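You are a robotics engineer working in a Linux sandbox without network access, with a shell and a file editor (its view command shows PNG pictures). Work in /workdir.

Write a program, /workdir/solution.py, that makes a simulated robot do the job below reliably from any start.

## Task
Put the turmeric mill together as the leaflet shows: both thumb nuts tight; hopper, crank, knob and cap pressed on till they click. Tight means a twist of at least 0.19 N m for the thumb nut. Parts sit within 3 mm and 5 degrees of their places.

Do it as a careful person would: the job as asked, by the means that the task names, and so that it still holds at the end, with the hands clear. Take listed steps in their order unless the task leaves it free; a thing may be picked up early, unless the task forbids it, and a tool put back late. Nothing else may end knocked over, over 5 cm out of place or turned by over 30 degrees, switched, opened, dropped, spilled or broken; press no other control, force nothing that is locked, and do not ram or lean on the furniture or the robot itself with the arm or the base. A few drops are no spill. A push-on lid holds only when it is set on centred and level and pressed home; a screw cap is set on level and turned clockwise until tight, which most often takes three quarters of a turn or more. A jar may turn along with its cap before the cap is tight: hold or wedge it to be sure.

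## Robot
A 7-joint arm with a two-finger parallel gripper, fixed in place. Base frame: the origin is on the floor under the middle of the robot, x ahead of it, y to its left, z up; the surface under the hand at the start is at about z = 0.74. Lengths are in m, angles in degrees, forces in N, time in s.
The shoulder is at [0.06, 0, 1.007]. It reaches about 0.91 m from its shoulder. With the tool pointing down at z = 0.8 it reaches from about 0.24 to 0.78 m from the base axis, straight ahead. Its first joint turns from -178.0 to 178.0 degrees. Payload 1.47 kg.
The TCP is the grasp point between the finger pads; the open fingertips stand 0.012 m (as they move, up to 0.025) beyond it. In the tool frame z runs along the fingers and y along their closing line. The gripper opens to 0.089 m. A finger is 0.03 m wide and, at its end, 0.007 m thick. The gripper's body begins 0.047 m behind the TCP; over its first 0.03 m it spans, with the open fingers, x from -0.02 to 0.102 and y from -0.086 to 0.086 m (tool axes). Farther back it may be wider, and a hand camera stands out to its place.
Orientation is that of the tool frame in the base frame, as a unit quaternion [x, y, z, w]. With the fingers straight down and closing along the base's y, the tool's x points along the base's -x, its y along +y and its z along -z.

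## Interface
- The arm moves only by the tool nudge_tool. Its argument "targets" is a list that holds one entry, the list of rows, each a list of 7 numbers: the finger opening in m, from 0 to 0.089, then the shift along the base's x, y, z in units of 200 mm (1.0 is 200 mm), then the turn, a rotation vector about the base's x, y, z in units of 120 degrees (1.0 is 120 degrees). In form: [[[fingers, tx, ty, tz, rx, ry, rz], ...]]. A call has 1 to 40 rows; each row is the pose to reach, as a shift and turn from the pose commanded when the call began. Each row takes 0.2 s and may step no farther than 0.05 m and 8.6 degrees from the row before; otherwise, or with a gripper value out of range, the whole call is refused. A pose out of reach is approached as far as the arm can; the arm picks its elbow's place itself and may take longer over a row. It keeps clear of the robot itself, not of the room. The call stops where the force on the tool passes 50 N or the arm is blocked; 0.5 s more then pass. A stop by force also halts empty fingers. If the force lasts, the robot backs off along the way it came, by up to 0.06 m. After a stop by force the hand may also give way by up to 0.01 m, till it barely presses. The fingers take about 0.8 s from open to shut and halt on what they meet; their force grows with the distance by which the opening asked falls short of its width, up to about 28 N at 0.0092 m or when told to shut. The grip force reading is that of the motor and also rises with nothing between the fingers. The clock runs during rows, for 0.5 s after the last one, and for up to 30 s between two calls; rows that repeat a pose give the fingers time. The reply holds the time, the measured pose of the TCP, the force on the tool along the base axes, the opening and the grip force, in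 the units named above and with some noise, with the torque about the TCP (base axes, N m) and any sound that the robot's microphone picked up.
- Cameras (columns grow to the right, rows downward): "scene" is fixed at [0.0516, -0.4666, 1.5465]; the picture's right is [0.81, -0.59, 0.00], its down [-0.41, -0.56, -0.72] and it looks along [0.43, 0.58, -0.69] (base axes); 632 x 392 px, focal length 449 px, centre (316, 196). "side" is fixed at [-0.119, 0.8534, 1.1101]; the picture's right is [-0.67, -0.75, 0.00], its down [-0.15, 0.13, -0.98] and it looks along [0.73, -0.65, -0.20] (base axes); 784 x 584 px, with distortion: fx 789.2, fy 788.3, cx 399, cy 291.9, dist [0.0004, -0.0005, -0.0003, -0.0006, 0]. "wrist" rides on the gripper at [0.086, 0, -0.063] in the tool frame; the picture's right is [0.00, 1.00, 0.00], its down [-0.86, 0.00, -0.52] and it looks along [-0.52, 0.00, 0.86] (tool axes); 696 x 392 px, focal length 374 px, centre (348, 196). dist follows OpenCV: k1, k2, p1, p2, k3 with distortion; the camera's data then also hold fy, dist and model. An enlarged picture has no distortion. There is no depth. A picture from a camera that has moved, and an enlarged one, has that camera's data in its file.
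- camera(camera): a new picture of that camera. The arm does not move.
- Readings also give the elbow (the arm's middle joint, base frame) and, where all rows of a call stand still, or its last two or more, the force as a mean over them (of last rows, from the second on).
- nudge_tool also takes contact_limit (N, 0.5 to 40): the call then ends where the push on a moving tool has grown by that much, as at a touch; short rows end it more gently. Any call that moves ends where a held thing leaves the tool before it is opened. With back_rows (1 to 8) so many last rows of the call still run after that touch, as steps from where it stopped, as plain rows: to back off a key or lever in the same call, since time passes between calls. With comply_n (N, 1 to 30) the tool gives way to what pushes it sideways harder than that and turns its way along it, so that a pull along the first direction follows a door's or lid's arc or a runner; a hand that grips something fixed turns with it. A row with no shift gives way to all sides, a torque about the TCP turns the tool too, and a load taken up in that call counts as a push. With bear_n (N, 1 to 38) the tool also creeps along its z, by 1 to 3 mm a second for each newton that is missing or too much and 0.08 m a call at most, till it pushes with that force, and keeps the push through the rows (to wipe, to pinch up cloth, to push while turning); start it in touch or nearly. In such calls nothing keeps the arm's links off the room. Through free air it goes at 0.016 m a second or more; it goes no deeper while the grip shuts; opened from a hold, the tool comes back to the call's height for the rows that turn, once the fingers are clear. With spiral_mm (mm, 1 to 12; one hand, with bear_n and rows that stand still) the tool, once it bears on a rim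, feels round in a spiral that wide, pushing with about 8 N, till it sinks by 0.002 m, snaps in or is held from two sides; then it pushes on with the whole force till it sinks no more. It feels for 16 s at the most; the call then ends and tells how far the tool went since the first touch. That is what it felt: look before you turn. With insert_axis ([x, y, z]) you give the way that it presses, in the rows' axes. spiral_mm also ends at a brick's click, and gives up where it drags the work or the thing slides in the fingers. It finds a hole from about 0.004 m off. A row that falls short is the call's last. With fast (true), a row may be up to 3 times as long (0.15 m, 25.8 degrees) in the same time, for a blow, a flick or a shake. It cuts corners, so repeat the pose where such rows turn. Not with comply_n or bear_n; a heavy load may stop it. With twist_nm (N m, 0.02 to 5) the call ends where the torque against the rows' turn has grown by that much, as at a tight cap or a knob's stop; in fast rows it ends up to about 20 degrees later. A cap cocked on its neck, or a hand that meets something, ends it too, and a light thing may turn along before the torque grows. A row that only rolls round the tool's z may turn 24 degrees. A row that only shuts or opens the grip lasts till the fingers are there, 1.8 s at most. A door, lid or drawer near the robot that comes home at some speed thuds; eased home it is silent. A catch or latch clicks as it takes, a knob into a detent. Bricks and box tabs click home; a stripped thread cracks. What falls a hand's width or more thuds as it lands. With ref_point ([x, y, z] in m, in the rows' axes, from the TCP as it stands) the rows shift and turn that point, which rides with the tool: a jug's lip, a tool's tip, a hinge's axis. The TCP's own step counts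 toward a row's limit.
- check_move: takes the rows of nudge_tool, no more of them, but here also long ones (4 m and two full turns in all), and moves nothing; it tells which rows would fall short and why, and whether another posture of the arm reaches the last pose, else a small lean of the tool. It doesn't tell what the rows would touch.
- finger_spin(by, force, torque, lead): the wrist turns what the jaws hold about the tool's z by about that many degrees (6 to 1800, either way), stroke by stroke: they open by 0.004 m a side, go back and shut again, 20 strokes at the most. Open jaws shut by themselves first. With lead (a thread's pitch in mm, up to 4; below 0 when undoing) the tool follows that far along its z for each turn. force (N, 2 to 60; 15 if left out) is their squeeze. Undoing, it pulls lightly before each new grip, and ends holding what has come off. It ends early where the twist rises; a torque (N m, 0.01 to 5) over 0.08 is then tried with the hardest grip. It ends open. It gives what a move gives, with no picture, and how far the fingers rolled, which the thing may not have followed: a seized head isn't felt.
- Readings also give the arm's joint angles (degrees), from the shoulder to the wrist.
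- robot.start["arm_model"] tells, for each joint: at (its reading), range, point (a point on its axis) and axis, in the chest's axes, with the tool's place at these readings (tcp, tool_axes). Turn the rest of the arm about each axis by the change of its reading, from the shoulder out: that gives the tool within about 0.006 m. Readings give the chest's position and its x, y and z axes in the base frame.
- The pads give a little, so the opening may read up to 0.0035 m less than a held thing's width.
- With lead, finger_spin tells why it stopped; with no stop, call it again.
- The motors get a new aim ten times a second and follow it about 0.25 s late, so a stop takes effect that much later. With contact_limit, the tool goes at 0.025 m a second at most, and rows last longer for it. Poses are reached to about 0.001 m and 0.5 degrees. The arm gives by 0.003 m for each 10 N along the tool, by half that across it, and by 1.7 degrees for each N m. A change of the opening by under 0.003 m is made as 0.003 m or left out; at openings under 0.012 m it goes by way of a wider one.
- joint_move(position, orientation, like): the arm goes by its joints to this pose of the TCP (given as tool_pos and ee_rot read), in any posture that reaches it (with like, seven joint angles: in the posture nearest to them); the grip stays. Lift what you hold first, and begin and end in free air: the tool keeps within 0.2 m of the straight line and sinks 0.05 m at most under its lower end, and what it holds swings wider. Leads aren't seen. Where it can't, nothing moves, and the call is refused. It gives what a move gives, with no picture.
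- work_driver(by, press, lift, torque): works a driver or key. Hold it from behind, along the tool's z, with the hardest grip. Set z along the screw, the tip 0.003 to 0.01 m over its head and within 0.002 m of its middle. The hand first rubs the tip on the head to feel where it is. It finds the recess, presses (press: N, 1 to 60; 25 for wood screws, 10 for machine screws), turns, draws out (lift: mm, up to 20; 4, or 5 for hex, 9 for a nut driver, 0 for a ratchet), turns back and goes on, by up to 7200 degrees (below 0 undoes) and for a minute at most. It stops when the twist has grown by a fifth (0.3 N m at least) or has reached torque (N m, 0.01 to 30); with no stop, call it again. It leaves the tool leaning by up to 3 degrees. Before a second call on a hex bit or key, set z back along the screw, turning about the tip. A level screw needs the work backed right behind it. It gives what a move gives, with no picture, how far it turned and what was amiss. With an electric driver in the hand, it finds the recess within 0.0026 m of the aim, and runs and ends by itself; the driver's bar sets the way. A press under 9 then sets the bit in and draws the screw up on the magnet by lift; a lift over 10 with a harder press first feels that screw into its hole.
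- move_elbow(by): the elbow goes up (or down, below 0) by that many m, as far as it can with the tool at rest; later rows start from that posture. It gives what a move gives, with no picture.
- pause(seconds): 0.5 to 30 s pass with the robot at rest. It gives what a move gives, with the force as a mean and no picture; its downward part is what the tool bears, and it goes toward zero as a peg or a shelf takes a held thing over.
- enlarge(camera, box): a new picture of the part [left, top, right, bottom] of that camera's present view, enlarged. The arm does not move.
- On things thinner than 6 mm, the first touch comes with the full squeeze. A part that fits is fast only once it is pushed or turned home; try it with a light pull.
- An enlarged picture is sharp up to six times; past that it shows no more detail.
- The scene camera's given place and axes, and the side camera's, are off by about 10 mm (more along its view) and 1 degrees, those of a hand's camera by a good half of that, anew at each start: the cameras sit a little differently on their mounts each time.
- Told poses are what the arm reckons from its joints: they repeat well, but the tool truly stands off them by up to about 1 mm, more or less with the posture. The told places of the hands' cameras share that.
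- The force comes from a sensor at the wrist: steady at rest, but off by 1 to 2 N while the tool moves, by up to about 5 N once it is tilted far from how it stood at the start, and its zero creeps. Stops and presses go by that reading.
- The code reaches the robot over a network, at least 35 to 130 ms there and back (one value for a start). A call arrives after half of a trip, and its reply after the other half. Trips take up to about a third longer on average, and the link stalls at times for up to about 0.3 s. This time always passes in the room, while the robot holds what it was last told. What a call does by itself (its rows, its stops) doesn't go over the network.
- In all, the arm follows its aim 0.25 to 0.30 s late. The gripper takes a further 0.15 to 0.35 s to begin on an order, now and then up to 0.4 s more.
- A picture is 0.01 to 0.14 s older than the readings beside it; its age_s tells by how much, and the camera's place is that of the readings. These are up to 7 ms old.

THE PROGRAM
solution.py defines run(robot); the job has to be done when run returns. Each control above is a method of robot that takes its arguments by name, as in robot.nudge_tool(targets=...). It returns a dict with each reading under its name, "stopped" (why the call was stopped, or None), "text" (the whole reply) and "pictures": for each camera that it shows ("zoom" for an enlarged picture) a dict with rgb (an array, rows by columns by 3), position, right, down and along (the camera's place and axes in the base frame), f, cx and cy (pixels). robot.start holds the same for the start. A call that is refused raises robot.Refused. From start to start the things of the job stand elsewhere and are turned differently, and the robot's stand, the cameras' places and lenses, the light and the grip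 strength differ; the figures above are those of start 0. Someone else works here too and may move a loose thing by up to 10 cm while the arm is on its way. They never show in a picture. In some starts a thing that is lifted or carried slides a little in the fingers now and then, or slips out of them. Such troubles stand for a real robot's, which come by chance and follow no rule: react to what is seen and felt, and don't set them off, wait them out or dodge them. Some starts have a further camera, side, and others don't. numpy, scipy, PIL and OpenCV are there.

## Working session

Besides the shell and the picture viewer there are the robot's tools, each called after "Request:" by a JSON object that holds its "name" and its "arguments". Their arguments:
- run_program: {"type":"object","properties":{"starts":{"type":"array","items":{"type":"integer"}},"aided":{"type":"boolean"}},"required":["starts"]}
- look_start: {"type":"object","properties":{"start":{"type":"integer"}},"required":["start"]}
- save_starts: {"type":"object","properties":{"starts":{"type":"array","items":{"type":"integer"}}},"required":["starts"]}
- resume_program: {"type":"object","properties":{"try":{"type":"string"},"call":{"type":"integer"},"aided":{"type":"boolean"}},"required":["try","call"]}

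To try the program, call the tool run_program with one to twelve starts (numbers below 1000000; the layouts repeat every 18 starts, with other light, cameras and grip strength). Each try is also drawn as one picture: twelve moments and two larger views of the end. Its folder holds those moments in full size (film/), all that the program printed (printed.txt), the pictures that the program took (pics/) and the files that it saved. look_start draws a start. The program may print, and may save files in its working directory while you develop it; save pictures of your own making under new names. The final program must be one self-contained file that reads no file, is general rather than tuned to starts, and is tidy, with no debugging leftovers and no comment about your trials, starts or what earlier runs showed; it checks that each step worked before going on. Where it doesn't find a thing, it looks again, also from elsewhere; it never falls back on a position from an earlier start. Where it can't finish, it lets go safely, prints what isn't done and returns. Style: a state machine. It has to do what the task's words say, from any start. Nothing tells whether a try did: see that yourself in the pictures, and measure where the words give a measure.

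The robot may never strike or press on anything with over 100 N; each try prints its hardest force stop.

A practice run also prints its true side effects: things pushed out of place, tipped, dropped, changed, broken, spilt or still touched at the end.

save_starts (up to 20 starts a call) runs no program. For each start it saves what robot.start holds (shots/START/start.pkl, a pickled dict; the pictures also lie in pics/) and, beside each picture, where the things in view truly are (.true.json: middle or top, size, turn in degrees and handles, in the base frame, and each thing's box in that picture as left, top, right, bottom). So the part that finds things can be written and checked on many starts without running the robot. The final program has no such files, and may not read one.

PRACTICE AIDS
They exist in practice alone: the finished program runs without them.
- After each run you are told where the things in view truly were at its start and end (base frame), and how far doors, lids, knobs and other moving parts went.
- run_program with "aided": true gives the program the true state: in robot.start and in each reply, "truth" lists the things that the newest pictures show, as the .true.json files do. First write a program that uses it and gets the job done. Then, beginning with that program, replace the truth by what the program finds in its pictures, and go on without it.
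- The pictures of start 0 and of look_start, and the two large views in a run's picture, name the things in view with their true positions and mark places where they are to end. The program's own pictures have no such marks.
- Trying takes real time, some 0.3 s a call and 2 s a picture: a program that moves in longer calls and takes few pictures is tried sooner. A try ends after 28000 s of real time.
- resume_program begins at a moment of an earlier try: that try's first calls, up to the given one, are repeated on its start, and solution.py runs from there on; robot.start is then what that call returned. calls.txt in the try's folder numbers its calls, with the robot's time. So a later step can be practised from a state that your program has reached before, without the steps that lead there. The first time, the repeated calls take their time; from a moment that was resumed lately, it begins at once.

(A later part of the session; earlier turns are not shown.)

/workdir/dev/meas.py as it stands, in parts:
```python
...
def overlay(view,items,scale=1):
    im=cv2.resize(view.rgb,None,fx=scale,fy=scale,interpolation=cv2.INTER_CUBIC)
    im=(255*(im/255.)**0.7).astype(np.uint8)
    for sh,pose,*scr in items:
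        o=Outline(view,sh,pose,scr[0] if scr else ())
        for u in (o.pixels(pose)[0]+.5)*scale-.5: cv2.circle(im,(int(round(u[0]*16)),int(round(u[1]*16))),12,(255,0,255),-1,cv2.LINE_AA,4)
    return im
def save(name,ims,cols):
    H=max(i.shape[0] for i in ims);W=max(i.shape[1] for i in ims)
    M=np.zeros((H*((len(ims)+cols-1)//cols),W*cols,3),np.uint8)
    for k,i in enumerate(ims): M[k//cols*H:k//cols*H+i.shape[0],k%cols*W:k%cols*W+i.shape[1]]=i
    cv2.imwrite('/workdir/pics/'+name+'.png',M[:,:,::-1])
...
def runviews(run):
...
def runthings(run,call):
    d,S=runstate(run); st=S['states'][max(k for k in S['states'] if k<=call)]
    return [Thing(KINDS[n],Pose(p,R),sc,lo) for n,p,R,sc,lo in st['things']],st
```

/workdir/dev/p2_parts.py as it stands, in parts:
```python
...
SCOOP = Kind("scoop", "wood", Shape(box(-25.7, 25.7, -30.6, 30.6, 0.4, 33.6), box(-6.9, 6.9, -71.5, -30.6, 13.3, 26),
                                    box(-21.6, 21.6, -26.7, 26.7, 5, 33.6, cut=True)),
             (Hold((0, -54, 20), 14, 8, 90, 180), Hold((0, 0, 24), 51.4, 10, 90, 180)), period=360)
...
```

```bash
cd /workdir; cat dev/x_dev.py dev/build.py dev/meas.py dev/x_t.py dev/fake.py
```

```text
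import pickle,time,traceback
np.set_printoptions(suppress=True,linewidth=200)
def log(*a):
    s=' '.join(str(np.round(x,2)) if isinstance(x,(np.ndarray,float,np.floating)) else str(x) for x in a); open('log.txt','a').write(s+'\n')
def dump(v): return dict(rgb=v.rgb,position=v.told.p,right=v.told.R[:,0],down=v.told.R[:,1],along=v.told.R[:,2],f=v.f,cx=v.centre[0]+.5,cy=v.centre[1]+.5)
NS=[0]; A=[None]; LAST={}; NCALL=[0]
def snap(name,view,items=()):
    im=(255*(view.rgb/255.)**0.75).astype(np.uint8)
    for sh,pose,*scr in items:
        o=Outline(view,sh,pose,scr[0] if scr else ())
        for u in o.pixels(pose)[0]: cv2.circle(im,(int(round(u[0]*16)),int(round(u[1]*16))),10,(255,0,255),-1,cv2.LINE_AA,4)
    NS[0]+=1; cv2.imwrite(f's{NS[0]:03d}_{name.replace(" ","_")}.jpg',im[:,:,::-1]); return f's{NS[0]:03d}'
def wrapm(cls,name,after=None,before=None):
    f=getattr(cls,name)
    def g(self,*a,**k):
        c=before(self,*a,**k) if before else None
        r=f(self,*a,**k)
        if after: after(self,r,c,*a,**k)
        return r
    g.__name__=name; setattr(cls,name,g)
def where():
    a=A[0]; p=(a.hand.pose.p if a.hand.part else a.arm.pose.outer([0,0,tip_length(a.arm.width)]))
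    return ((a.bench.mill.pose.inner(p) if a.bench.mill else p)/MM).round(1)
def _look(s,v,c,*a,**k):
    LAST['view']=v; NCALL[0]+=1
    LAST.setdefault('views',[]).append((NCALL[0],v.told.p,v.told.R,v.f,v.centre,v.opening))
wrapm(Arm,'look',_look)
def _call(s,r,c,control,aim=None,**k):
    NCALL[0]+=1; x=s.reading; opts={n:v for n,v in k.items() if n in('contact_limit','bear_n','spiral_mm')}
    extra={n:v for n,v in x.items() if n in('heard','fingers rolled')}
    if r or extra or opts or (np.linalg.norm(s.force)>4 and not LAST.get("quiet")): log('   #%d'%NCALL[0],control[:6],*opts.values(),'t',x['time_s'],where(),'F',s.force,'w',round(s.width*1000,1),(r or '')[:60],extra or '')
wrapm(Arm,'call',_call)
for n in 'survey choose search pick set_down lower_in slide_in tighten release check press tick_off inspect recover give_up'.split():
    def _b(s,n=n):
        if n=='recover' or n=='give_up':
            log('!!',n,s.trouble,'#%d'%NCALL[0],s.arm.reading['time_s'],where()); print('!',int(s.arm.reading['time_s']),s.job.kind.name if s.todo else '',s.trouble[:70])
        elif n not in('choose','tick_off','release','check'): log(' ' if n!='pick' else '==',n,s.move.part.kind.name if s.move else '','#%d'%NCALL[0],'t',s.arm.reading['time_s'],*((s.move.part.pose.p.round(3).tolist(),'tilt',round(s.move.part.tilt),'lean',s.move.grip.lean,'cost',s.move.grip.cost,'seat' if s.move.to_seat else s.move.goal.p) if n=='pick' else ()))
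        if n in('choose',): savestate(s)
    wrapm(Assembly,n,before=_b)
KINDS={k.name:k for k in [MILL,LEAFLET,HOLDER]+[j.kind for j in JOBS]}
def savestate(s):
    b=s.bench; a=s.arm
    LAST.setdefault('states',{})[NCALL[0]]=dict(things=[(t.kind.name,t.pose.p,t.pose.R,t.score,t.loose) for t in b.things],z=b.table_z,shade=b.table_shade,clutter=b.clutter,fallen=[k.name for k in b.fallen],todo=len(s.todo),mount=(a.mount.p,a.mount.R),offset=np.median(a.offsets,0),aim=(a.aim.p,a.aim.R),opening=a.opening,start={n:s.robot.start[n] for n in('arm_model','chest position')})
def _cal(s,r,c): log('mount',s.arm.mount.p/MM,turn_vector(s.arm.mount.R),'mill',s.mill.pose.p/MM,s.mill.pose.yaw,s.mill.score)
wrapm(Bench,'calibrate',_cal)
def _stock(s,r,c,views):
    new=[t for t in s.things if t not in c]; gone=[t for t in c if t not in s.things]
    f=lambda T:' '.join(f'{t.kind.name[:9]}({t.middle[0]:.2f},{t.middle[1]:.2f}{",T%d"%round(t.tilt) if t.tilt>20 else ""}){t.score:.2f}' for t in T)
    if new or gone: log('  stock +',f(new),'-',f(gone),snap('stock',views[-1],[(t.shape,t.pose) for t in s.things if t.loose]) if views else '')
wrapm(Bench,'take_stock',_stock,lambda s,v:list(s.things))
wrapm(Bench,'find_clutter',lambda s,r,c,v:log('clutter',len(s.clutter),'near',int((s.clutter[:,1]>-.4).sum()),'leaflet',[(t.pose.p.round(3),round(t.score,2)) for t in s.things if t.kind is LEAFLET]))
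wrapm(Bench,'examine',lambda s,r,c,t:log('  found',(t.pose.p-c.p)/MM,turn_vector(t.pose.R@c.R.T).round(1),r,snap(t.kind.name+'_hover',LAST['view'],[(t.shape,t.pose,s.screens(LAST['view'],t))])),lambda s,t:t.pose)
wrapm(Hand,'regard',lambda s,r,c:log('  inhand',(s.grasp.outer(s.grip.point)-c.outer(s.grip.point))/MM,turn_vector(s.grasp.R@c.R.T).round(1),r,where(),snap(s.part.kind.name+'_hand',LAST['view'],[(s.part.shape,LAST['view'].tool@s.grasp,s.bench.screens(LAST['view']))])),lambda s:s.grasp)
wrapm(Bench,'measure',lambda s,r,c,t,*a:log('  measure',t.kind.name,s.mill.pose.R.T@(r[0].p-t.pose.p)/MM,turn_vector(r[0].R@t.pose.R.T).round(1),r[1],snap(t.kind.name+'_seat',LAST['view'],[(t.shape,r[0],s.screens(LAST['view'],t))])))
_fit=fit
def fit(views,shape,pose,*a,**k):
    r=_fit(views,shape,pose,*a,**k)
    if LAST.get('sight') is not None and shape is not A[0].hand.part.shape: LAST['sight'].append((views[0],shape,r,a[2]))
    return r
def _sight(s,way,c):
    L=LAST.pop('sight'); log('  sight',s.bench.mill.pose.inner(way(s.job.entry).p)/MM,[round(r[1],2) for _,_,r,_ in L],snap(s.job.kind.name+'_sight',L[-1][0],[(L[-1][1],L[-1][2][0],L[-1][3])]))
wrapm(Assembly,'sight',_sight,lambda s:LAST.update(sight=[]))
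RESUME=None
def resumed(robot):
    import base64,zlib
    st=pickle.loads(zlib.decompress(base64.b64decode(RESUME)))
    class R:
        start={**st['start'],**robot.start,**{k:v for k,v in robot.camera(camera='wrist').items() if k=='pictures' or k not in robot.start}}
        def __getattr__(s,n): return getattr(robot,n)
    s=Assembly(R()); b=s.bench; a=s.arm; NCALL[0]=st['call']+1
    b.things=[Thing(KINDS[n],Pose(p,R_),sc,lo) for n,p,R_,sc,lo in st['things']]; b.mill=b.fitted(MILL); b.table_z=st['z']; b.table_shade=st['shade']; b.clutter=st['clutter']
    b.fallen={KINDS[n] for n in st['fallen']}; s.todo=JOBS[len(JOBS)-st['todo']:]; b.wanted={j.kind for j in s.todo}
    a.mount.p,a.mount.R=st['mount']; a.offsets=[st['offset']]*5; a.aim=Pose(*st['aim']) if st['exact'] else a.pose; a.opening=st['opening'] if st['exact'] else a.width
    s.survey=s.choose; return s
def run(robot):
    A[0]=s=Assembly(robot) if not RESUME else resumed(robot); t=time.process_time()
    try: s.run()
    except Exception: log(traceback.format_exc()); print(traceback.format_exc()[-300:])
    log('END t',s.arm.reading['time_s'],'cpu',time.process_time()-t,'todo',len(s.todo))
    pickle.dump(dict(states=LAST.get('states'),views=LAST.get('views')),open('state.pkl','wb'))
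import glob,sys,re,pickle,base64,zlib
def source(extra=()):
    return ''.join(open(f).read() for f in sorted(glob.glob('/workdir/dev/p[0-9]*_*.py'))+list(extra))
if __name__=='__main__':
    a=sys.argv[1:]; tail=''
    if '--resume' in a:   # --resume runs/NNN_startS CALL : state saved at or before that call
        i=a.index('--resume'); d,n=a[i+1],int(a[i+2]); a=a[:i]
        S=pickle.load(open(d+'/state.pkl','rb'))['states']; k=max(k for k in S if k<=n); st=S[k]; print('state of call',k,'todo',st['todo'])
        if 'start' not in st:
            s=pickle.load(open('/workdir/shots/0/start.pkl','rb')); st['start']={n:s[n] for n in('arm_model','chest position')}
        st['call']=n; st['exact']=k==n
        tail='\nRESUME=%r\n'%base64.b64encode(zlib.compress(pickle.dumps(st))).decode()
    open('/workdir/solution.py','w').write(source(a)+tail)
import sys,pickle; sys.path.insert(0,'/workdir/dev')
import build; exec(build.source())
def overlay(view,items,scale=1):
    im=cv2.resize(view.rgb,None,fx=scale,fy=scale,interpolation=cv2.INTER_CUBIC)
    im=(255*(im/255.)**0.7).astype(np.uint8)
    for sh,pose,*scr in items:
        o=Outline(view,sh,pose,scr[0] if scr else ())
        for u in (o.pixels(pose)[0]+.5)*scale-.5: cv2.circle(im,(int(round(u[0]*16)),int(round(u[1]*16))),12,(255,0,255),-1,cv2.LINE_AA,4)
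    return im
def save(name,ims,cols):
    H=max(i.shape[0] for i in ims);W=max(i.shape[1] for i in ims)
    M=np.zeros((H*((len(ims)+cols-1)//cols),W*cols,3),np.uint8)
    for k,i in enumerate(ims): M[k//cols*H:k//cols*H+i.shape[0],k%cols*W:k%cols*W+i.shape[1]]=i
    cv2.imwrite('/workdir/pics/'+name+'.png',M[:,:,::-1])
def tri(views,pix):
    A=np.zeros((3,3));b=np.zeros(3)
    for v,u in zip(views,pix):
        d=unit(v.rays(np.array(u)));M=np.eye(3)-np.outer(d,d);A+=M;b+=M@v.camera.p
    X=np.linalg.solve(A,b);return X,[np.round(v.project(X)-u,1) for v,u in zip(views,pix)]
def alledges(sh,eye,step):
    parts=[e for pc in sh.pieces for e in pc.edges(eye,step)]
    return np.vstack([p for p,_ in parts]),np.vstack([t for _,t in parts])
def dimfit(views,make,dims,pose,mount=None,reaches=(4,3,2,1.5,1,1,.7,.7),free='xyw',fixed=(),count=70,posestiff=1e-3):
    names=[k for k in dims if k not in fixed]
    def place(x): 
        d=dict(zip(free,x)); return pose.turned([d.get('u',0),d.get('v',0),d.get('w',0)]).shifted(MM*np.array([d.get('x',0),d.get('y',0),d.get('z',0)]))
    for reach in reaches:
        sh=make(**dims); Js=[];rs=[];ws=[];ss=[]
        for v in views:
            eye=pose.inner(v.camera.p); ps=v.pixel_size(pose.outer(sh.middle)); step=max(sh.size/count,2.5*ps)*1.0137
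            P,T=alledges(sh,eye,step); seen=~sh.hides(P,eye)&v.shows(v.project(pose.outer(P)),3)
            if seen.sum()<10: continue
            o=Outline.__new__(Outline);o.view=v;o.P=P[seen];o.T=T[seen]
            rp=max(reach*MM/ps,2); o.pixel=ps; of,n,w=o.match(pose,rp); q=o.pixels(pose)[0]+of[:,None]*n
            f=lambda PP,po,cam=None:((v.project(po.outer(PP),cam)-q)*n).sum(1)
            r=f(o.P,pose); J=[(f(o.P,place(.01*e))-r)/.01 for e in np.eye(len(free))]
            for k in names:
                P2=alledges(make(**{**dims,k:dims[k]+1e-4}),eye,step)[0]
                J.append((f(P2[seen],pose)-r)/1e-4 if len(P2)==len(P) else 0*r)
            if mount is not None:
                J+=[(f(o.P,pose,v.camera@Pose(.01*MM*e[:3],turn(.01*e[3:])))-r)/.01 for e in np.eye(6)]
            Js.append(np.array(J).T);rs.append(r);ws.append(w);ss.append(0*r+rp/2.5)
        J=np.vstack(Js);r=np.concatenate(rs);w0=np.concatenate(ws);s=np.concatenate(ss);x=np.zeros(J.shape[1])
        st=np.r_[np.full(len(free),posestiff),np.full(len(names),10.),np.full(0 if mount is None else 6,.1)]
        for _ in range(5):
            w=w0/(1+((r+J@x)/s)**2)**2; x=-np.linalg.solve(J.T@(w[:,None]*J)+np.diag(st),J.T@(w*r))
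        pose=place(x[:len(free)])
        for k,d in zip(names,x[len(free):]): dims[k]+=d
        if mount is not None:
            m=mount@Pose(MM*x[-6:-3],turn(x[-3:])); mount.p,mount.R=m.p,m.R
        e=r+J@x
    print('rms px',np.sqrt((w*e*e).sum()/w.sum()).round(2),'pose',pose.p.round(4),round(pose.yaw,2),{k:round(float(v),2) for k,v in dims.items()})
    if mount is not None: print('mount',(mount.p/MM).round(2),turn_vector(mount.R).round(3))
    return pose

def truth(start):
    import json,glob
    T={}
    for f in glob.glob(f'/workdir/shots/{start%18}/pics/*.true.json'):
        d=json.load(open(f))
        for t in (d if isinstance(d,list) else d['things']): T[(t['name'],tuple(t['centre']))]=t
    return list(T.values())
NAMES={'catch scoop':'scoop','six-sided ring burr':'ring burr','mill spindle':'spindle','brass spacer':'spacer','cone burr':'cone burr','feed auger':'auger','bearing bridge':'bridge','flanged bush':'bush','fineness ring':'fineness ring','brass hopper':'hopper','thumb nut':'thumb nut','mill crank':'crank','crank knob':'knob','red spindle cap':'cap'}
def true_pose(t):
    n=NAMES[t['name']]; x,y,z=t['centre']; w=t['yaw']; p=upright([x,y,0.7405],w)
    if n=='scoop': p=p@Pose([0,.02,0])
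    if n=='crank': p=p@Pose([-.0315,0,0])
    if n=='spindle': p=p.shifted([0,0,.004])
    if n=='knob': p=Pose([x,y,.7535],turn([0,0,w])@turn([0,-90,0]))@Pose([0,0,-.019])
    return n,p
def true_things(s): return [true_pose(t) for t in truth(s) if t['name'] in NAMES]
SURVEYS=(0,1,2,3,4,6,7,9,12,15)
def survey(s,m=None):
    m=m or Pose(); return [View(d,m) for d in pickle.load(open(f'/workdir/runs/010_start{s}/survey.pkl','rb'))],m
def csurvey(s):
    p,R=pickle.load(open('/workdir/dev/mounts.pkl','rb'))[s]; return survey(s,Pose(p,R))[0]

KINDS={k.name:k for k in [MILL,LEAFLET,HOLDER]+[j.kind for j in JOBS]}
def runstate(run):
    import glob
    d=glob.glob(f'/workdir/runs/{run:03d}_*')[0] if isinstance(run,int) else '/workdir/runs/'+run
    return d,pickle.load(open(d+'/state.pkl','rb'))
def runviews(run):
    import glob
    d,S=runstate(run); st=S['states'][min(S['states'])]; m=Pose(*st['mount'])
    files=sorted(f for f in glob.glob(d+'/pics/*.png') if not f.split('/')[-1].startswith('000'))
    class L(dict):
        def __missing__(s,n):
            k=[v[0] for v in S['views']].index(n); _,p,R,f,c,o=S['views'][k]
            return View(dict(rgb=cv2.imread(files[k])[:,:,::-1],position=p,right=R[:,0],down=R[:,1],along=R[:,2],f=f,cx=c[0]+.5,cy=c[1]+.5),m,o)
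    V=L(); V.calls=[v[0] for v in S['views']]; V.files=files; return V
def runthings(run,call):
    d,S=runstate(run); st=S['states'][max(k for k in S['states'] if k<=call)]
    return [Thing(KINDS[n],Pose(p,R),sc,lo) for n,p,R,sc,lo in st['things']],st

def run(robot):
    LAST["quiet"]=1; A[0]=s=resumed(robot); arm=s.arm; mill=s.bench.mill.pose
    def rep(d): log(d,((arm.pose.p-tool.p)/MM).round(1),turn_vector(arm.pose.R@tool.R.T).round(1),arm.force,np.array(arm.reading['moment']),round(arm.width*1000,1),arm.reading['finger_force'],arm.sounds,arm.reading['stopped'])
    for lean,k,most in ((15,0.15,13),(25,0,42)):
        log('lean',lean,k); arm.set_opening(0); top=mill.outer([0,-.037,.1252]); R=tool_attitude(-180,lean)
        tool=Pose(top-tip_length(0)*R[:,2],R); up=tool.shifted(.03*UP)
        s.planner.travel(up,hand_boxes(0),s.bench.points()); arm.line(tool,step=.005); rep(0)
        way=k*unit((arm.kinematics.shoulder-top)*[1,1,0])-UP
        for d in range(3,44,3):
            arm.line(tool.shifted(d*MM*way),step=.002); rep(d)
            if arm.force[2]>most or arm.pose.p[2]<tool.p[2]-.004 or np.linalg.norm(arm.force)>44: break
        snap('b',arm.look(),[(HOPPER.shape,mill.shifted(UP*.081))])
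        arm.line(tool,step=.005); arm.line(up)
# kinematic stand-in for the robot: catches coding errors before a real run
import pickle,sys,numpy as np,os
from scipy.spatial.transform import Rotation as Ro
sys.path.insert(0,'/workdir'); import solution as S
class Fake:
    class Refused(Exception): pass
    def __init__(s,n=0):
        s.start=pickle.load(open(f'/workdir/shots/{n}/start.pkl','rb')); s.r=dict(s.start); s.K=S.Kinematics(s.start); s.n=0
    def pose(s): return S.Pose(s.r['tool_pos'],Ro.from_quat(s.r['ee_rot']).as_matrix())
    def set(s,p):
        s.r=dict(s.r); s.r['tool_pos']=p.p.tolist(); s.r['ee_rot']=Ro.from_matrix(p.R).as_quat().tolist(); q=s.K.solve(p); s.n+=1
        if q is not None: s.r['joint angles']=q.tolist()
        else: print('unreachable',p.p)
        return s.r
    def nudge_tool(s,targets,**k):
        r=targets[0][-1]; s.r=dict(s.r,grip_width=r[0]); return s.set(s.pose().shifted(np.array(r[1:4])*.2).turned(np.array(r[4:])*120))
    def joint_move(s,position,orientation,like): return s.set(S.Pose(position,Ro.from_quat(orientation).as_matrix()))
    def pic(s):
        c=s.pose()@S.TOLD_CAMERA; return dict(rgb=np.zeros((392,696,3),np.uint8),position=c.p,right=c.R[:,0],down=c.R[:,1],along=c.R[:,2],f=374,cx=348,cy=196)
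    def camera(s,camera): return dict(pictures={'wrist':s.pic()})
    def enlarge(s,camera,box): return dict(pictures={'zoom':s.pic()})
    def finger_spin(s,**k): return s.r
    def pause(s,**k): return s.r
if __name__=='__main__':
    os.makedirs('/tmp/fk',exist_ok=True); os.chdir('/tmp/fk'); os.system('rm -f /tmp/fk/*'); S.run(Fake(int(sys.argv[1]) if len(sys.argv)>1 else 0))
```

```bash
cd /workdir && ls pics | tail -40; ls runs; ls runs/017_start0 | head -100; tail -60 runs/017_start0/log.txt
```

```text
lf0.png
lf12.png
m1.png
m2.png
m3.png
m4.png
scenes0.png
scenes1.png
scenes2.png
002_start0
003_start0
004_start0
005_start0
006_start0
007_start0
008_start0
009_start0
010_start0
010_start1
010_start12
010_start15
010_start2
010_start3
010_start4
010_start6
010_start7
010_start9
011_start0
012_start0
013_start0
014_start0
015_start0
016_start0
017_start0
018_start0
019_start0
020_start0
021_start0
calls.txt
film
film.png
log.txt
pics
printed.txt
s001_stock.jpg
s002_ring_burr_hover.jpg
s003_ring_burr_hand.jpg
s004_ring_burr_sight.jpg
s005_ring_burr_hand.jpg
s006_ring_burr_seat.jpg
s007_crank_hover.jpg
s008_crank_hand.jpg
s009_scoop_hover.jpg
s010_scoop_hand.jpg
s011_scoop_sight.jpg
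s012_scoop_seat.jpg
s013_spindle_hover.jpg
s014_spindle_hand.jpg
s015_spindle_sight.jpg
s016_spindle_hand.jpg
s017_spindle_seat.jpg
s018_spacer_hover.jpg
s019_stock.jpg
s020_spacer_hover.jpg
s021_spacer_hand.jpg
s022_spacer_sight.jpg
s023_spacer_hand.jpg
s024_spacer_seat.jpg
s025_cone_burr_hover.jpg
s026_cone_burr_hand.jpg
s027_cone_burr_sight.jpg
s028_cone_burr_hand.jpg
s029_cone_burr_seat.jpg
s030_auger_hover.jpg
s031_auger_hand.jpg
s032_auger_sight.jpg
s033_auger_hand.jpg
s034_auger_seat.jpg
s035_hopper_hover.jpg
s036_hopper_hand.jpg
s037_hopper_sight.jpg
s038_hopper_hand.jpg
s039_hopper_seat.jpg
solution.py
state.pkl
  measure spindle [-0.02  0.08 -0.28] [-0.1 -0.   0. ] 0.83 s017
== pick spacer #126 t 191.5 [0.594, 0.512, 0.741] tilt 0 lean 10 cost 1.41 seat
  found [-0.02 -0.18 -0.06] [0. 0. 0.] 0.92 s018
   #133 nudge_ 5 t 200.6 [-389.7  -23.4    4.4] F [0.  0.4 0.1] w 31.7  
  lower_in spacer #135 t 203.8
   #137 joint_ t 208.2 [-118.4   23.7  224.8] F [ 1.  -3.2  0.8] w 3.5 the held thing left the tool; the commanded pose is now the  {'heard': 'thud'}
!! recover the arm was stopped on its way (the held thing left the tool; the commanded pose is now the measured one) #137 208.2 [-118.4   23.7  224.8]
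  search spacer #138 t 209.5
  stock + spacer(0.64,0.26)0.68 -  s019
== pick spacer #142 t 214.6 [0.644, 0.263, 0.741] tilt 0 lean 0 cost 1.39 seat
  found [-0.01  0.09 -0.11] [0. 0. 0.] 0.89 s020
   #149 nudge_ 5 t 226.2 [-139.    24.6    2.5] F [-0.4 -0.2  0.4] w 31.7  
  lower_in spacer #151 t 229.3
  inhand [-0.04 -0.04  0.35] [-0. -0.  0.] 0.81 [  0.3  -0.4 198.5] s021
  sight [ -0.32  -0.23 184.91] [0.75, 0.79] s022
   #159 nudge_ 6 t 239.8 [ -0.2  -0.3 119.7] F [-0.4  0.1  0. ] w 16.0  
  inhand [-0.28 -0.    0.28] [-0.  0.  0.] 0.89 [  0.1  -0.3 119.4] s023
  measure spacer [0.19 0.14 9.38] [ 0.  0. -0.] 0.94 s024
== pick cone burr #166 t 246.4 [0.623, 0.243, 0.741] tilt 0 lean 0 cost 1.65 seat
  found [ 0.12 -0.15 -0.16] [0. 0. 0.] 0.83 s025
   #173 nudge_ 5 t 259.3 [-117.     4.1   16.8] F [-0.4  0.1  0.2] w 32.0  
  lower_in cone burr #175 t 262.4
  inhand [-0.71 -0.03  0.12] [-0.  0.  0.] 0.89 [  0.8  -0.1 198.3] s026
  sight [ -0.39  -0.01 184.86] [0.75, 0.89] s027
   #183 nudge_ 6 t 275.7 [ -0.4   0.1 104.9] F [-0.5  0.  -0.2] w 14.7  
  inhand [ 0.34 -0.04 -0.42] [ 0. -0.  0.] 0.85 [ -0.7   0.  105.4] s028
  measure cone burr [ 0.13 -0.28  1.55] [-0.  -0.3  0. ] 0.92 s029
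== pick auger #190 t 282.2 [0.485, 0.003, 0.741] tilt 0 lean 0 cost 0.4 seat
  found [-0.07 -0.21  0.03] [0. 0. 0.] 0.66 s030
   #197 nudge_ 5 t 292.6 [ 120.8 -134.2    3.7] F [-0.7 -0.1  0.3] w 37.1  
  lower_in auger #199 t 295.7
  inhand [ 0.21 -0.24 -0.16] [ 0. -0. -0.] 0.76 [ -0.4  -0.4 198.8] s031
  sight [  0.18  -1.   184.8 ] [0.75, 0.88] s032
   #207 nudge_ 6 t 307.2 [ -0.3  -0.8 118.7] F [-0.7 -0.4  0. ] w 20.8  
  inhand [-0.15  0.    0.11] [ 0. -0. -0.] 0.76 [ -0.1  -0.8 118.6] s033
  measure auger [-0.12 -0.26  2.98] [-0.4 -0.1  0. ] 0.66 s034
== pick hopper #214 t 313.4 [0.8, 0.067, 0.741] tilt 0 lean 10 cost 1.44 seat
  found [-0.18  0.05 -0.41] [0. 0. 0.] 0.68 s035
   #221 nudge_ 5 t 325.1 [ 57.5 183.8  41.3] F [-0.4  0.2 -0.2] w 88.8  
  lower_in hopper #223 t 329.0
  inhand [-0.4  -0.02  0.89] [-0.  -0.2 -0. ] 0.72 [  0.1   0.5 198.3] s036
  sight [ -0.    -0.13 184.78] [0.71] s037
   #230 nudge_ 6 t 344.0 [ 0.4 -0.3 87.8] F [-0.2 -0.5 -0.8] w 73.9  
  inhand [-0.16 -0.    0.27] [-0. -0. -0.] 0.75 [ 0.5 -0.3 87.5] s038
  measure hopper [ 0.07 -0.2   0.16] [-0.1 -0.2 -0. ] 0.8 s039
  press hopper #236 t 350.0
   #241 nudge_ 3 t 357.0 [ -0.5   0.6 125.2] F [-0.4  0.   1. ] w 64.3 stopped in row 8: the force on the tool changed by as much a 
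   #242 nudge_ t 359.7 [ -0.5  -4.2 124.1] F [-13.7  -1.3  14.5] w 60.8  
   #243 nudge_ t 361.1 [  0.2  -2.4 118.1] F [-0.6  0.1  5. ] w 63.2  
   #244 nudge_ t 362.6 [  0.2  -2.5 118.1] F [-0.6 -0.1 10.1] w 63.7  
   #245 nudge_ t 364.0 [  0.1  -1.8 118. ] F [-0.8  0.3 15.4] w 63.2  
   #246 nudge_ t 365.5 [ -0.1  -1.8 118. ] F [-0.3 -0.2 20. ] w 63.7  
   #247 nudge_ t 366.9 [ -0.2  -2.  117.9] F [-0.4 -0.1 24.9] w 63.7  
   #248 nudge_ t 368.4 [  0.2  -2.  117.7] F [-1.1  0.5 29.8] w 63.2  
   #249 nudge_ t 369.8 [  0.   -2.  117.7] F [-0.5  0.  34. ] w 63.2  
   #250 nudge_ t 371.3 [ -0.   -2.  117.8] F [-0.9  0.  39. ] w 63.7  
   #251 nudge_ t 372.7 [  0.1  -1.4 117.6] F [-1.4  0.2 44.1] w 63.2  
!! recover the hopper did not click #253 376.0 [ -0.   -0.3 154.1]
!! give_up the hopper did not click #253 376.0 [ -0.   -0.3 154.1]
END t 376.0 cpu 45.75 todo 9
```

View /workdir/start0/pics/000_scene.png

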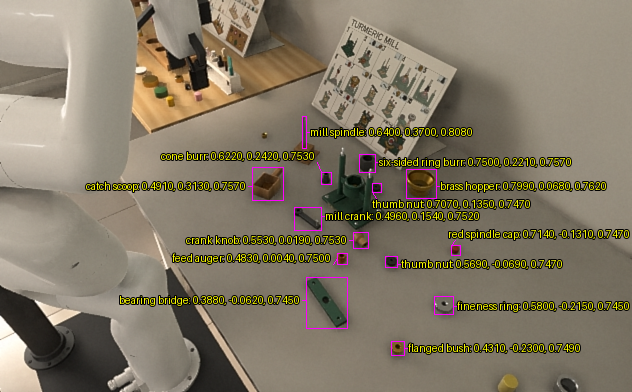

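View /workdir/pics/lf0.png

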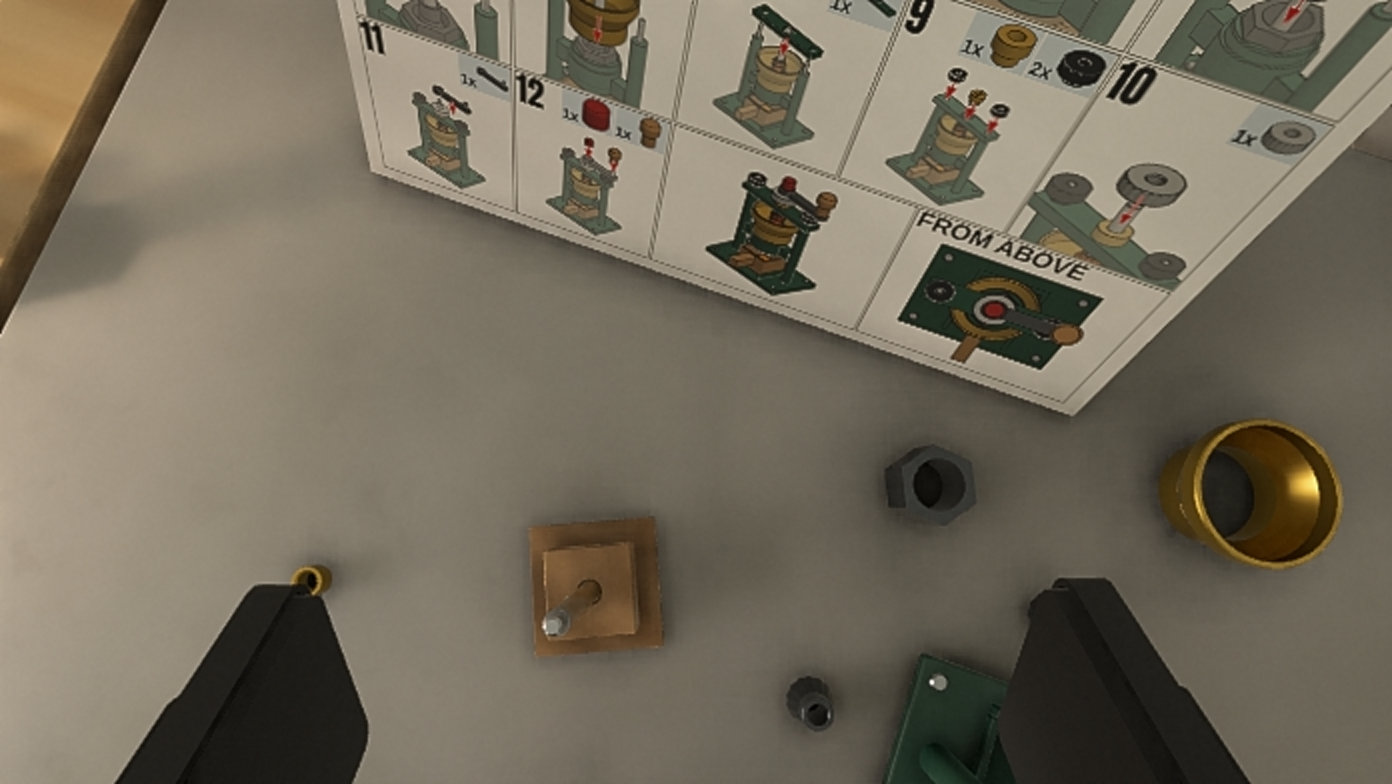

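```bash
cd /workdir && cat runs/021_start0/log.txt; grep -v "^   #" runs/015_start0/log.txt | tail -60 | cut -c1-200
```

```text
lean 15 0.15
0 [ 0.1 -0.2 -0.2] [ 0.1 -0.  -0.2] [-0.5  0.2  0.3] [-0.05 -0.06 -0.03] 0.0 22.5  None
3 [-0.1  0.4 -0.5] [ 0.1 -0.1 -0.3] [-1.1 -0.3  4.3] [-0.06 -0.02 -0.04] 0.0 22.2  None
6 [-0.1  0.3 -0.6] [ 0.1 -0.2 -0.2] [-2.4  0.3  7.3] [-0.03 -0.03 -0.02] 0.0 22.7  None
9 [-0.4  1.2 -1.5] [ 0.2 -0.5 -0.2] [-4.  -0.2 10.9] [ 0.   -0.01 -0.02] 0.0 22.1  None
12 [-0.8  1.4 -1.9] [ 0.2 -0.6 -0.1] [-6.1  0.1 14.5] [-0.02  0.01 -0.01] 0.0 21.8  None
lean 25 0
0 [ 0.1  0.1 -0.1] [-0.   0.1  0.1] [ 0.1 -0.3  0.3] [0.03 0.03 0.  ] 0.0 23.0  None
3 [ 0.2  0.6 -0.6] [-0.  -0.1  0.1] [-1.6 -0.4  3.3] [ 0.01 -0.05 -0.01] 0.0 21.7  None
6 [ 0.2  0.9 -0.8] [ 0.1 -0.3  0.1] [-4.3 -1.2  7.9] [ 0.01 -0.01 -0.02] 0.0 21.6  None
9 [ 0.2  0.9 -1. ] [ 0.1 -0.5  0.3] [-7.5 -0.5 12.6] [-0.01 -0.02 -0.03] 0.0 22.4  None
12 [ 0.1  1.1 -1.4] [ 0.2 -0.6  0.2] [-10.3  -1.2  17.1] [-0.02 -0.02 -0.04] 0.0 22.3  None
   #258 nudge_ t 380.6 [ -1.1 -37.2 123.1] F [-11.4  -2.1  20. ] w 0.0  {'heard': 'snap'}
15 [-0.5  1.  -2.2] [ 0.2 -0.7  0.2] [-11.4  -2.1  20. ] [-0.06  0.02 -0.06] 0.0 21.9 snap None
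18 [-0.6  1.  -2.3] [ 0.2 -0.8  0.2] [-14.7  -2.6  24.9] [-0.04 -0.01 -0.02] 0.0 22.0 snap None
21 [-0.6  1.  -2.4] [ 0.3 -1.1  0.2] [-17.2  -3.3  29.7] [-0.07  0.01 -0.02] 0.0 22.0 snap None
24 [-0.7  1.  -2.4] [ 0.3 -1.3  0.2] [-20.   -4.2  34.3] [-0.07  0.   -0.03] 0.0 22.4 snap None
27 [-0.8  1.  -2.5] [ 0.3 -1.4  0.2] [-22.7  -5.   38.9] [-0.08  0.01 -0.05] 0.0 22.1 snap None
   lifted t 726.7 [ -59.8 -126.9   40.3] F [-0.3  0.1 -1.4] w 22.1 28.2 | None  
  inhand [-0.44 -0.32  0.02] [-0.22  1.25 -0.02] 0.84
   hover t 731.8 [ -0.1  -0.1 199.2] F [-0.1  0.2 -1.1] w 22.1 28.3 | None  
  inhand [0.29 0.14 0.22] [-0.13  0.67 -0.02] 0.78
  mill [-0.16  0.32  0.15] -90.03 0.73
  mate [-0.03  0.15 56.29] [  0.33  -0.06 185.29] 0.82
   above t 733.4 [ -0.2  -0.3 188. ] F [-0.1  0.2 -0.9] w 22.1 27.8 | None  
   in t 735.2 [  0.5   0.2 165.1] F [ 0.4 -0.8  1.1] w 22.1 27.9 | None  
   bear t 737.5 [ -1.7   3.1 164.2] F [-1.2 -0.1 18.9] w 22.1 27.7 | None  
   open t 739.7 [ -1.7   2.4 164.5] F [-0.1 -0.1 -0.4] w 30.4 0.2 | None  
   up t 741.0 [ -0.5  -0.5 182.4] F [-0.3  0.1 -0.2] w 30.4 0.0 | None  
   touch t 748.2 [ -0.6   0.4 177.4] F [-0.5  0.4  0.9] w 12.5 0.1 | stopped in row 8: the force on the tool changed by as much as was asked; the commanded pose now lies on the row's line, as far alon
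   press t 750.8 [ -2.2   7.9 176.1] F [-2.3 -0.3 38.6] w 11.2 6.9 | None {'heard': 'snap'} 
   touch t 753.7 [ -0.9   4.6 176.5] F [-0.9  0.4  2.7] w 11.5 0.0 | stopped in row 3: the force on the tool changed by as much as was asked; the commanded pose now lies on the row's line, as far alon
cap grip 165 0 0 room 3.34
  found [-0.03 -0.21 -0.22] [0. 0. 0.] 0.66
   down t 765.4 [255.6  95.3   3.3] F [-0.1  0.1  0.2] w 33.6 0.1 | None  
   shut t 767.0 [255.5  95.   -0.2] F [0.  0.1 0.3] w 17.6 27.6 | None  
   lifted t 768.3 [255.5  94.6  39.5] F [-0.9  0.2 -0.1] w 17.6 28.4 | None  
  inhand [-1.13 -0.13 -0.03] [-0.33 -3.47  0.02] 0.68
   hover t 774.0 [ -0.1   0.3 199.1] F [-0.5  0.3 -0.2] w 17.6 27.8 | None  
  inhand [0.1  0.06 0.04] [ 0.08 -0.37  0.  ] 0.72
  mill [-0.01  0.03  0.25] -89.98 0.63
  mate [-0.05  0.11 56.3 ] [  0.72   1.3  185.29] 0.36
   above t 775.6 [  0.7   1.5 188.4] F [-0.5  0.5  0. ] w 17.6 27.7 | None  
   in t 777.1 [  0.4   3.3 185.1] F [-0.2  0.5  0.6] w 17.6 28.0 | stopped in row 4: the force on the tool changed by as much as was asked; the commanded pose now lies on the row's line, as far along 
   spiral t 794.5 [  1.1   2.3 184.7] F [-0.3 -0.1  7.8] w 17.6 27.3 | None {'the tool went since the first touch': [-0.0024, -0.0003, -0.0002]} 
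   in t 795.7 [ -1.9   1.4 176. ] F [-0.6  1.4  7.7] w 17.6 27.7 | None  
   bear t 797.9 [ -2.7   4.6 172.6] F [-1.6  2.2 19.9] w 17.6 27.9 | None  
   open t 800.2 [ -4.    3.9 173.3] F [-0.1  0.3  0.1] w 26.4 0.1 | None {'heard': 'thud, thud'} 
   up t 801.5 [ -0.9  -0.1 189.9] F [-0.2  0.3 -0.1] w 26.4 0.1 | None  
   touch t 808.5 [  0.3   0.5 187.6] F [-0.7  0.2 -0.1] w 0.0 20.4 | None  
   press t 811.2 [ -2.3   9.9 184. ] F [-0.5  0.7 37.8] w 0.0 19.9 | None  
   touch t 813.9 [ -0.3  -1.9 185.1] F [ 0.4 -0.4 17.1] w 0.0 20.8 | None  
knob grip 360.0 -35 90 room 9.3
  found [-0.5  -2.28  0.02] [-0.   -0.    0.65] 0.18
   down t 825.9 [102.2 -65.8  16.9] F [-0.3 -0.3  0.1] w 42.4 0.0 | None  
   shut t 827.5 [ 88.5 -64.8  13. ] F [-0.4 -0.1  0.4] w 24.8 25.4 | None  
   lifted t 828.8 [ 89.1 -64.7  53.3] F [-0.4  0.3 -0.3] w 24.8 24.9 | None  
  inhand [-0.28 -0.57 -0.12] [ 0.53  0.18 -0.36] 0.27
SETBACK the arm was stopped on its way (stopped in row 7: the held thing left the tool; the commanded pose is now the measured one)
truth [{'name': 'crank knob', 'centre': [0.513, 0.074, 0.753], 'size': [0.026, 0.026, 0.038], 'yaw': -179.0, 'tilt': 90, 'foot_top_z': [0.735, 0.771]}, {'name': 'crank knob', 'centre': [0.513, 0.074, 
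knob grip 360.0 -35 90 room 9.3
  found [-0.96  0.18  0.01] [-0.    0.   -3.37] 0.12
   down t 846.7 [  48.6 -101.1   44.6] F [-0.3  0.5  0.1] w 41.9 0.1 | stopped in row 2: the force on the tool changed by as much as was asked; the commanded pose now lies on the row's line, as far al
   shut t 848.3 [ 49.9 -87.9  13. ] F [-0.2  0.6  0.9] w 14.1 0.0 | None  
   lifted t 849.5 [ 49.5 -88.2  53.4] F [ 0.1  0.4 -0.3] w 14.1 0.1 | None  
  inhand [ 0.28 -0.22  0.37] [ 0.24 -0.79 -0.15] 0.18
   hover t 859.2 [ 66.4  -0.1 202. ] F [-0.3  0.1 -0.2] w 14.1 0.1 | None  
  inhand [0. 0. 0.] [0.01 0.   0.01] 0.0
  mill [ 0.15  0.12 -0.21] -90.05 0.72
  mate [ -0.13  -0.23 164.23] [ 65.74  -4.26 188.43] 0.46
   above t 860.9 [ 65.4  -4.3 190.9] F [-0.3  0.1  0.2] w 14.1 0.0 | None  
   in t 862.5 [ 65.5  -4.  171.6] F [-0.6  0.3 -0.1] w 14.1 0.1 | None  
   bear t 864.8 [ 65.6  -4.7 123.7] F [-0.4  0.4  0.3] w 14.1 0.1 | None  
   open t 866.2 [ 65.4  -4.6 123.8] F [-0.4  0.3  0.1] w 33.9 0.1 | None  
   up t 867.6 [ 65.  -35.9 209. ] F [-0.3  0.1  0.1] w 33.9 0.0 | None  
   touch t 876.5 [ 66.    0.2 206.7] F [-0.3  0.1  0.5] w 0.0 22.1 | None  
   press t 879.2 [ 70.2   6.4 179.1] F [-6.5 -5.3 35.1] w 0.0 22.0 | None  
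   touch t 883.9 [ 61.3  -5.1 194.3] F [-0.4  0.3 -0.3] w 0.0 22.2 | None  
```

```bash
cd /workdir && grep -n "finger_spin" dev/x_e2.py | cut -c1-260; grep -n -i "spin " runs/015_start0/log.txt | cut -c1-260 | head; head -50 runs/017_start0/log.txt | cut -c1-220; nproc; free -g | head -2
```

```text
113:                arm.call('finger_spin',by=1800,force=15,torque=.3,lead=1); arm.opening=arm.width; s.say('spin')
149:   spin t 398.9 [-49.5  -0.8 143.3] F [-0.2 -0.3 -0.1] w 37.1 0.1 | None {'fingers rolled': 1150.0, 'strokes': 7} 
150:   spin t 461.5 [-49.9  -0.2 140.7] F [-0.2 -0.2  0. ] w 36.0 0.1 | None {'fingers rolled': 880.0, 'strokes': 6} 
151:   spin t 486.7 [-50.   -0.2 140.2] F [-0.3 -0.1  0.5] w 36.0 0.1 | the twist at the wrist rose to the torque asked for {'fingers rolled': 139.0, 'strokes': 3} 
169:   spin t 599.9 [ 50.2  -1.5 143.5] F [-0.4 -0.2 -0.1] w 37.1 0.1 | None {'fingers rolled': 1170.0, 'strokes': 7} 
170:   spin t 661.5 [ 50.5  -1.2 141.8] F [-0.1 -0.1  0. ] w 36.0 0.1 | None {'fingers rolled': 880.0, 'strokes': 6} 
171:   spin t 684.5 [ 50.9  -0.  141.1] F [-0.4  0.1  0.1] w 36.0 0.0 | the twist at the wrist rose to the torque asked for {'fingers rolled': 85.0, 'strokes': 3} 
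  survey  #0 t 0.0
mount [ 0.42 -2.11  9.15] [-0.77  0.72  0.3 ] mill [618.87 124.29 740.65] -90.01 0.67
  stock + bridge(0.39,-0.06)0.92 bush(0.43,-0.23)0.86 hopper(0.80,0.07)0.86 ring burr(0.75,0.22)0.84 fineness (0.58,-0.22)0.78 thumb nut(0.57,-0.07)0.77 spindle h(0.64,0.37)0.77 knob(0.55,0.02,T90)0.77 thumb nut(0.71,0.1
clutter 449 near 348 leaflet [(array([0.817, 0.364, 0.743]), 0.75)]
== pick ring burr #37 t 48.5 [0.751, 0.22, 0.741] tilt 0 lean 10 cost 1.45 seat
  found [-0.03  0.02 -0.13] [ 0.   0.  -0.2] 0.94 s002
   #44 nudge_ 5 t 74.8 [-97.2 134.7  26.6] F [-0.2 -0.4  0.3] w 52.0  
  lower_in ring burr #46 t 77.8
  inhand [-0.1  -0.09  0.07] [ 0. -0. -0.] 0.89 [  0.    0.  101.6] s003
  sight [-0.44  0.22 88.27] [0.71] s004
   #53 nudge_ 6 t 86.8 [-0.4  0.4 66.5] F [ 0.4  0.1 -1.9] w 36.0  
  inhand [-0.11  0.06  0.1 ] [ 0. -0. -0.] 0.92 [-0.3  0.4 66.4] s005
  measure ring burr [-0.16 -0.06 -0.23] [-0.2 -0.  -0.5] 0.92 s006
== pick crank #60 t 93.3 [0.492, 0.185, 0.741] tilt 0 lean 0 cost 0.9 [0.36 0.27 0.74]
  found [-0.09 -0.02 -0.06] [0. 0. 0.] 0.67 s007
   #68 nudge_ 5 t 104.0 [ -61.8 -127.     2.8] F [-0.5  0.2  0.1] w 37.6  
  set_down crank #70 t 107.1
  inhand [-1.2  -0.12  1.12] [-0.   0.   0.4] 0.71 [-144.2 -260.5   13.6] s008
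   #75 nudge_ 2 t 114.6 [-144.2 -258.8   -1.2] F [-0.4 -0.1 -0.2] w 22.1 stopped in row 5: the force on the tool changed by as much a 
== pick scoop #77 t 117.5 [0.473, 0.303, 0.741] tilt 0 lean 15 cost 3.05 seat
  found [0.07 0.03 0.14] [ 0.  0. -0.] 0.52 s009
   #85 nudge_ 5 t 130.4 [-200.6 -101.8   16.3] F [-0.8 -0.1  0.2] w 30.1  
  slide_in scoop #87 t 133.4
  inhand [-0.39  0.02  3.55] [ 0.  -0.2  0. ] 0.53 [ -0.2 -75.   17.8] s010
  sight [-0.14  0.62  9.79] [0.91] s011
   #94 nudge_ 3 t 146.5 [ -0.2 -59.6  11.4] F [-0.6 -0.3 -0.9] w 14.1  
   #95 nudge_ 6 t 149.9 [-0.8  0.2 10.4] F [-4.8  0.   0.6] w 14.1  
   #96 nudge_ 3 t 151.3 [-0.7  0.4  8.7] F [-0.8  0.3 -0.3] w 14.1 stopped in row 3: the force on the tool changed by as much a 
  measure scoop [-1.03  0.27  3.76] [ 0.   0.  -0.2] 0.67 s012
== pick spindle #102 t 159.6 [0.642, 0.369, 0.745] tilt 0 lean 0 cost 0.42 seat
  found [-0.38  0.54 -0.  ] [ 0.1  0.1 -0. ] 0.75 s013
   #110 nudge_ 5 t 172.3 [-245.    22.2   90.1] F [-0.3  0.5  0.2] w 25.9  
  lower_in spindle #112 t 175.4
  inhand [ 0.31  0.07 -0.29] [ 0. -0. -0.] 0.84 [  0.1  -0.  109.9] s014
  sight [-0.44 -0.21 95.84] [0.74] s015
   #119 nudge_ 6 t 185.5 [-0.1  0.2 56.7] F [-0.6  0.   1.1] w 9.9  
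  inhand [ 0.37 -0.17 -0.  ] [0. 0. 0.] 0.82 [-0.5 -0.  56.7] s016
  measure spindle [-0.02  0.08 -0.28] [-0.1 -0.   0. ] 0.83 s017
== pick spacer #126 t 191.5 [0.594, 0.512, 0.741] tilt 0 lean 10 cost 1.41 seat
  found [-0.02 -0.18 -0.06] [0. 0. 0.] 0.92 s018
   #133 nudge_ 5 t 200.6 [-389.7  -23.4    4.4] F [0.  0.4 0.1] w 31.7  
  lower_in spacer #135 t 203.8
   #137 joint_ t 208.2 [-118.4   23.7  224.8] F [ 1.  -3.2  0.8] w 3.5 the held thing left the tool; the commanded pose is now the  {'heard': 'thud'}
!! recover the arm was stopped on its way (the held thing left the tool; the commanded pose is now the measured one) #137 208.2 [-118.4   23.7  224.8]
  search spacer #138 t 209.5
  stock + spacer(0.64,0.26)0.68 -  s019
== pick spacer #142 t 214.6 [0.644, 0.263, 0.741] tilt 0 lean 0 cost 1.39 seat
  found [-0.01  0.09 -0.11] [0. 0. 0.] 0.89 s020
   #149 nudge_ 5 t 226.2 [-139.    24.6    2.5] F [-0.4 -0.2  0.4] w 31.7  
  lower_in spacer #151 t 229.3
2
               total        used        free      shared  buff/cache   available
Mem:               3           0           3           0           0           3
```

```bash
cd /workdir && cat > /tmp/a.py <<'E'
exec(open('/workdir/dev/meas.py').read())
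V=runviews(17); print(V.calls)
T,st=runthings(17,82); sc=[t for t in T if t.kind is SCOOP][0]
T2,_=runthings(17,106); sc2=[t for t in T2 if t.kind is SCOOP][0]
ims=[overlay(V[82],[(sc.shape,sc.pose)]),overlay(V[83],[(sc.shape,sc.pose)]),overlay(V[91],[]),overlay(V[102],[(sc2.shape,sc2.pose)])]
save('m1',ims,2)
c=st['clutter']; 
import collections
print(collections.Counter((round(x/0.05)*5,round(y/0.05)*5) for x,y,z in c))
E
python3 /tmp/a.py
```

```text
[4, 7, 10, 13, 16, 19, 22, 25, 28, 31, 34, 37, 41, 42, 50, 51, 54, 60, 65, 66, 74, 82, 83, 91, 92, 102, 107, 108, 116, 117, 120, 126, 130, 131, 142, 146, 147, 155, 156, 157, 160, 166, 170, 171, 179, 180, 181, 184, 190, 194, 195, 203, 204, 205, 208, 214, 218, 219, 227, 228, 231, 236]
Counter({(55, 75): 60, (50, 75): 48, (75, 75): 48, (80, 75): 48, (85, 75): 42, (45, 75): 36, (70, 75): 36, (65, -55): 32, (40, 75): 24, (50, -50): 16, (80, -75): 12, (85, -75): 12, (55, -50): 11, (30, -45): 6, (30, 55): 6, (50, -45): 6, (60, -55): 6})
```

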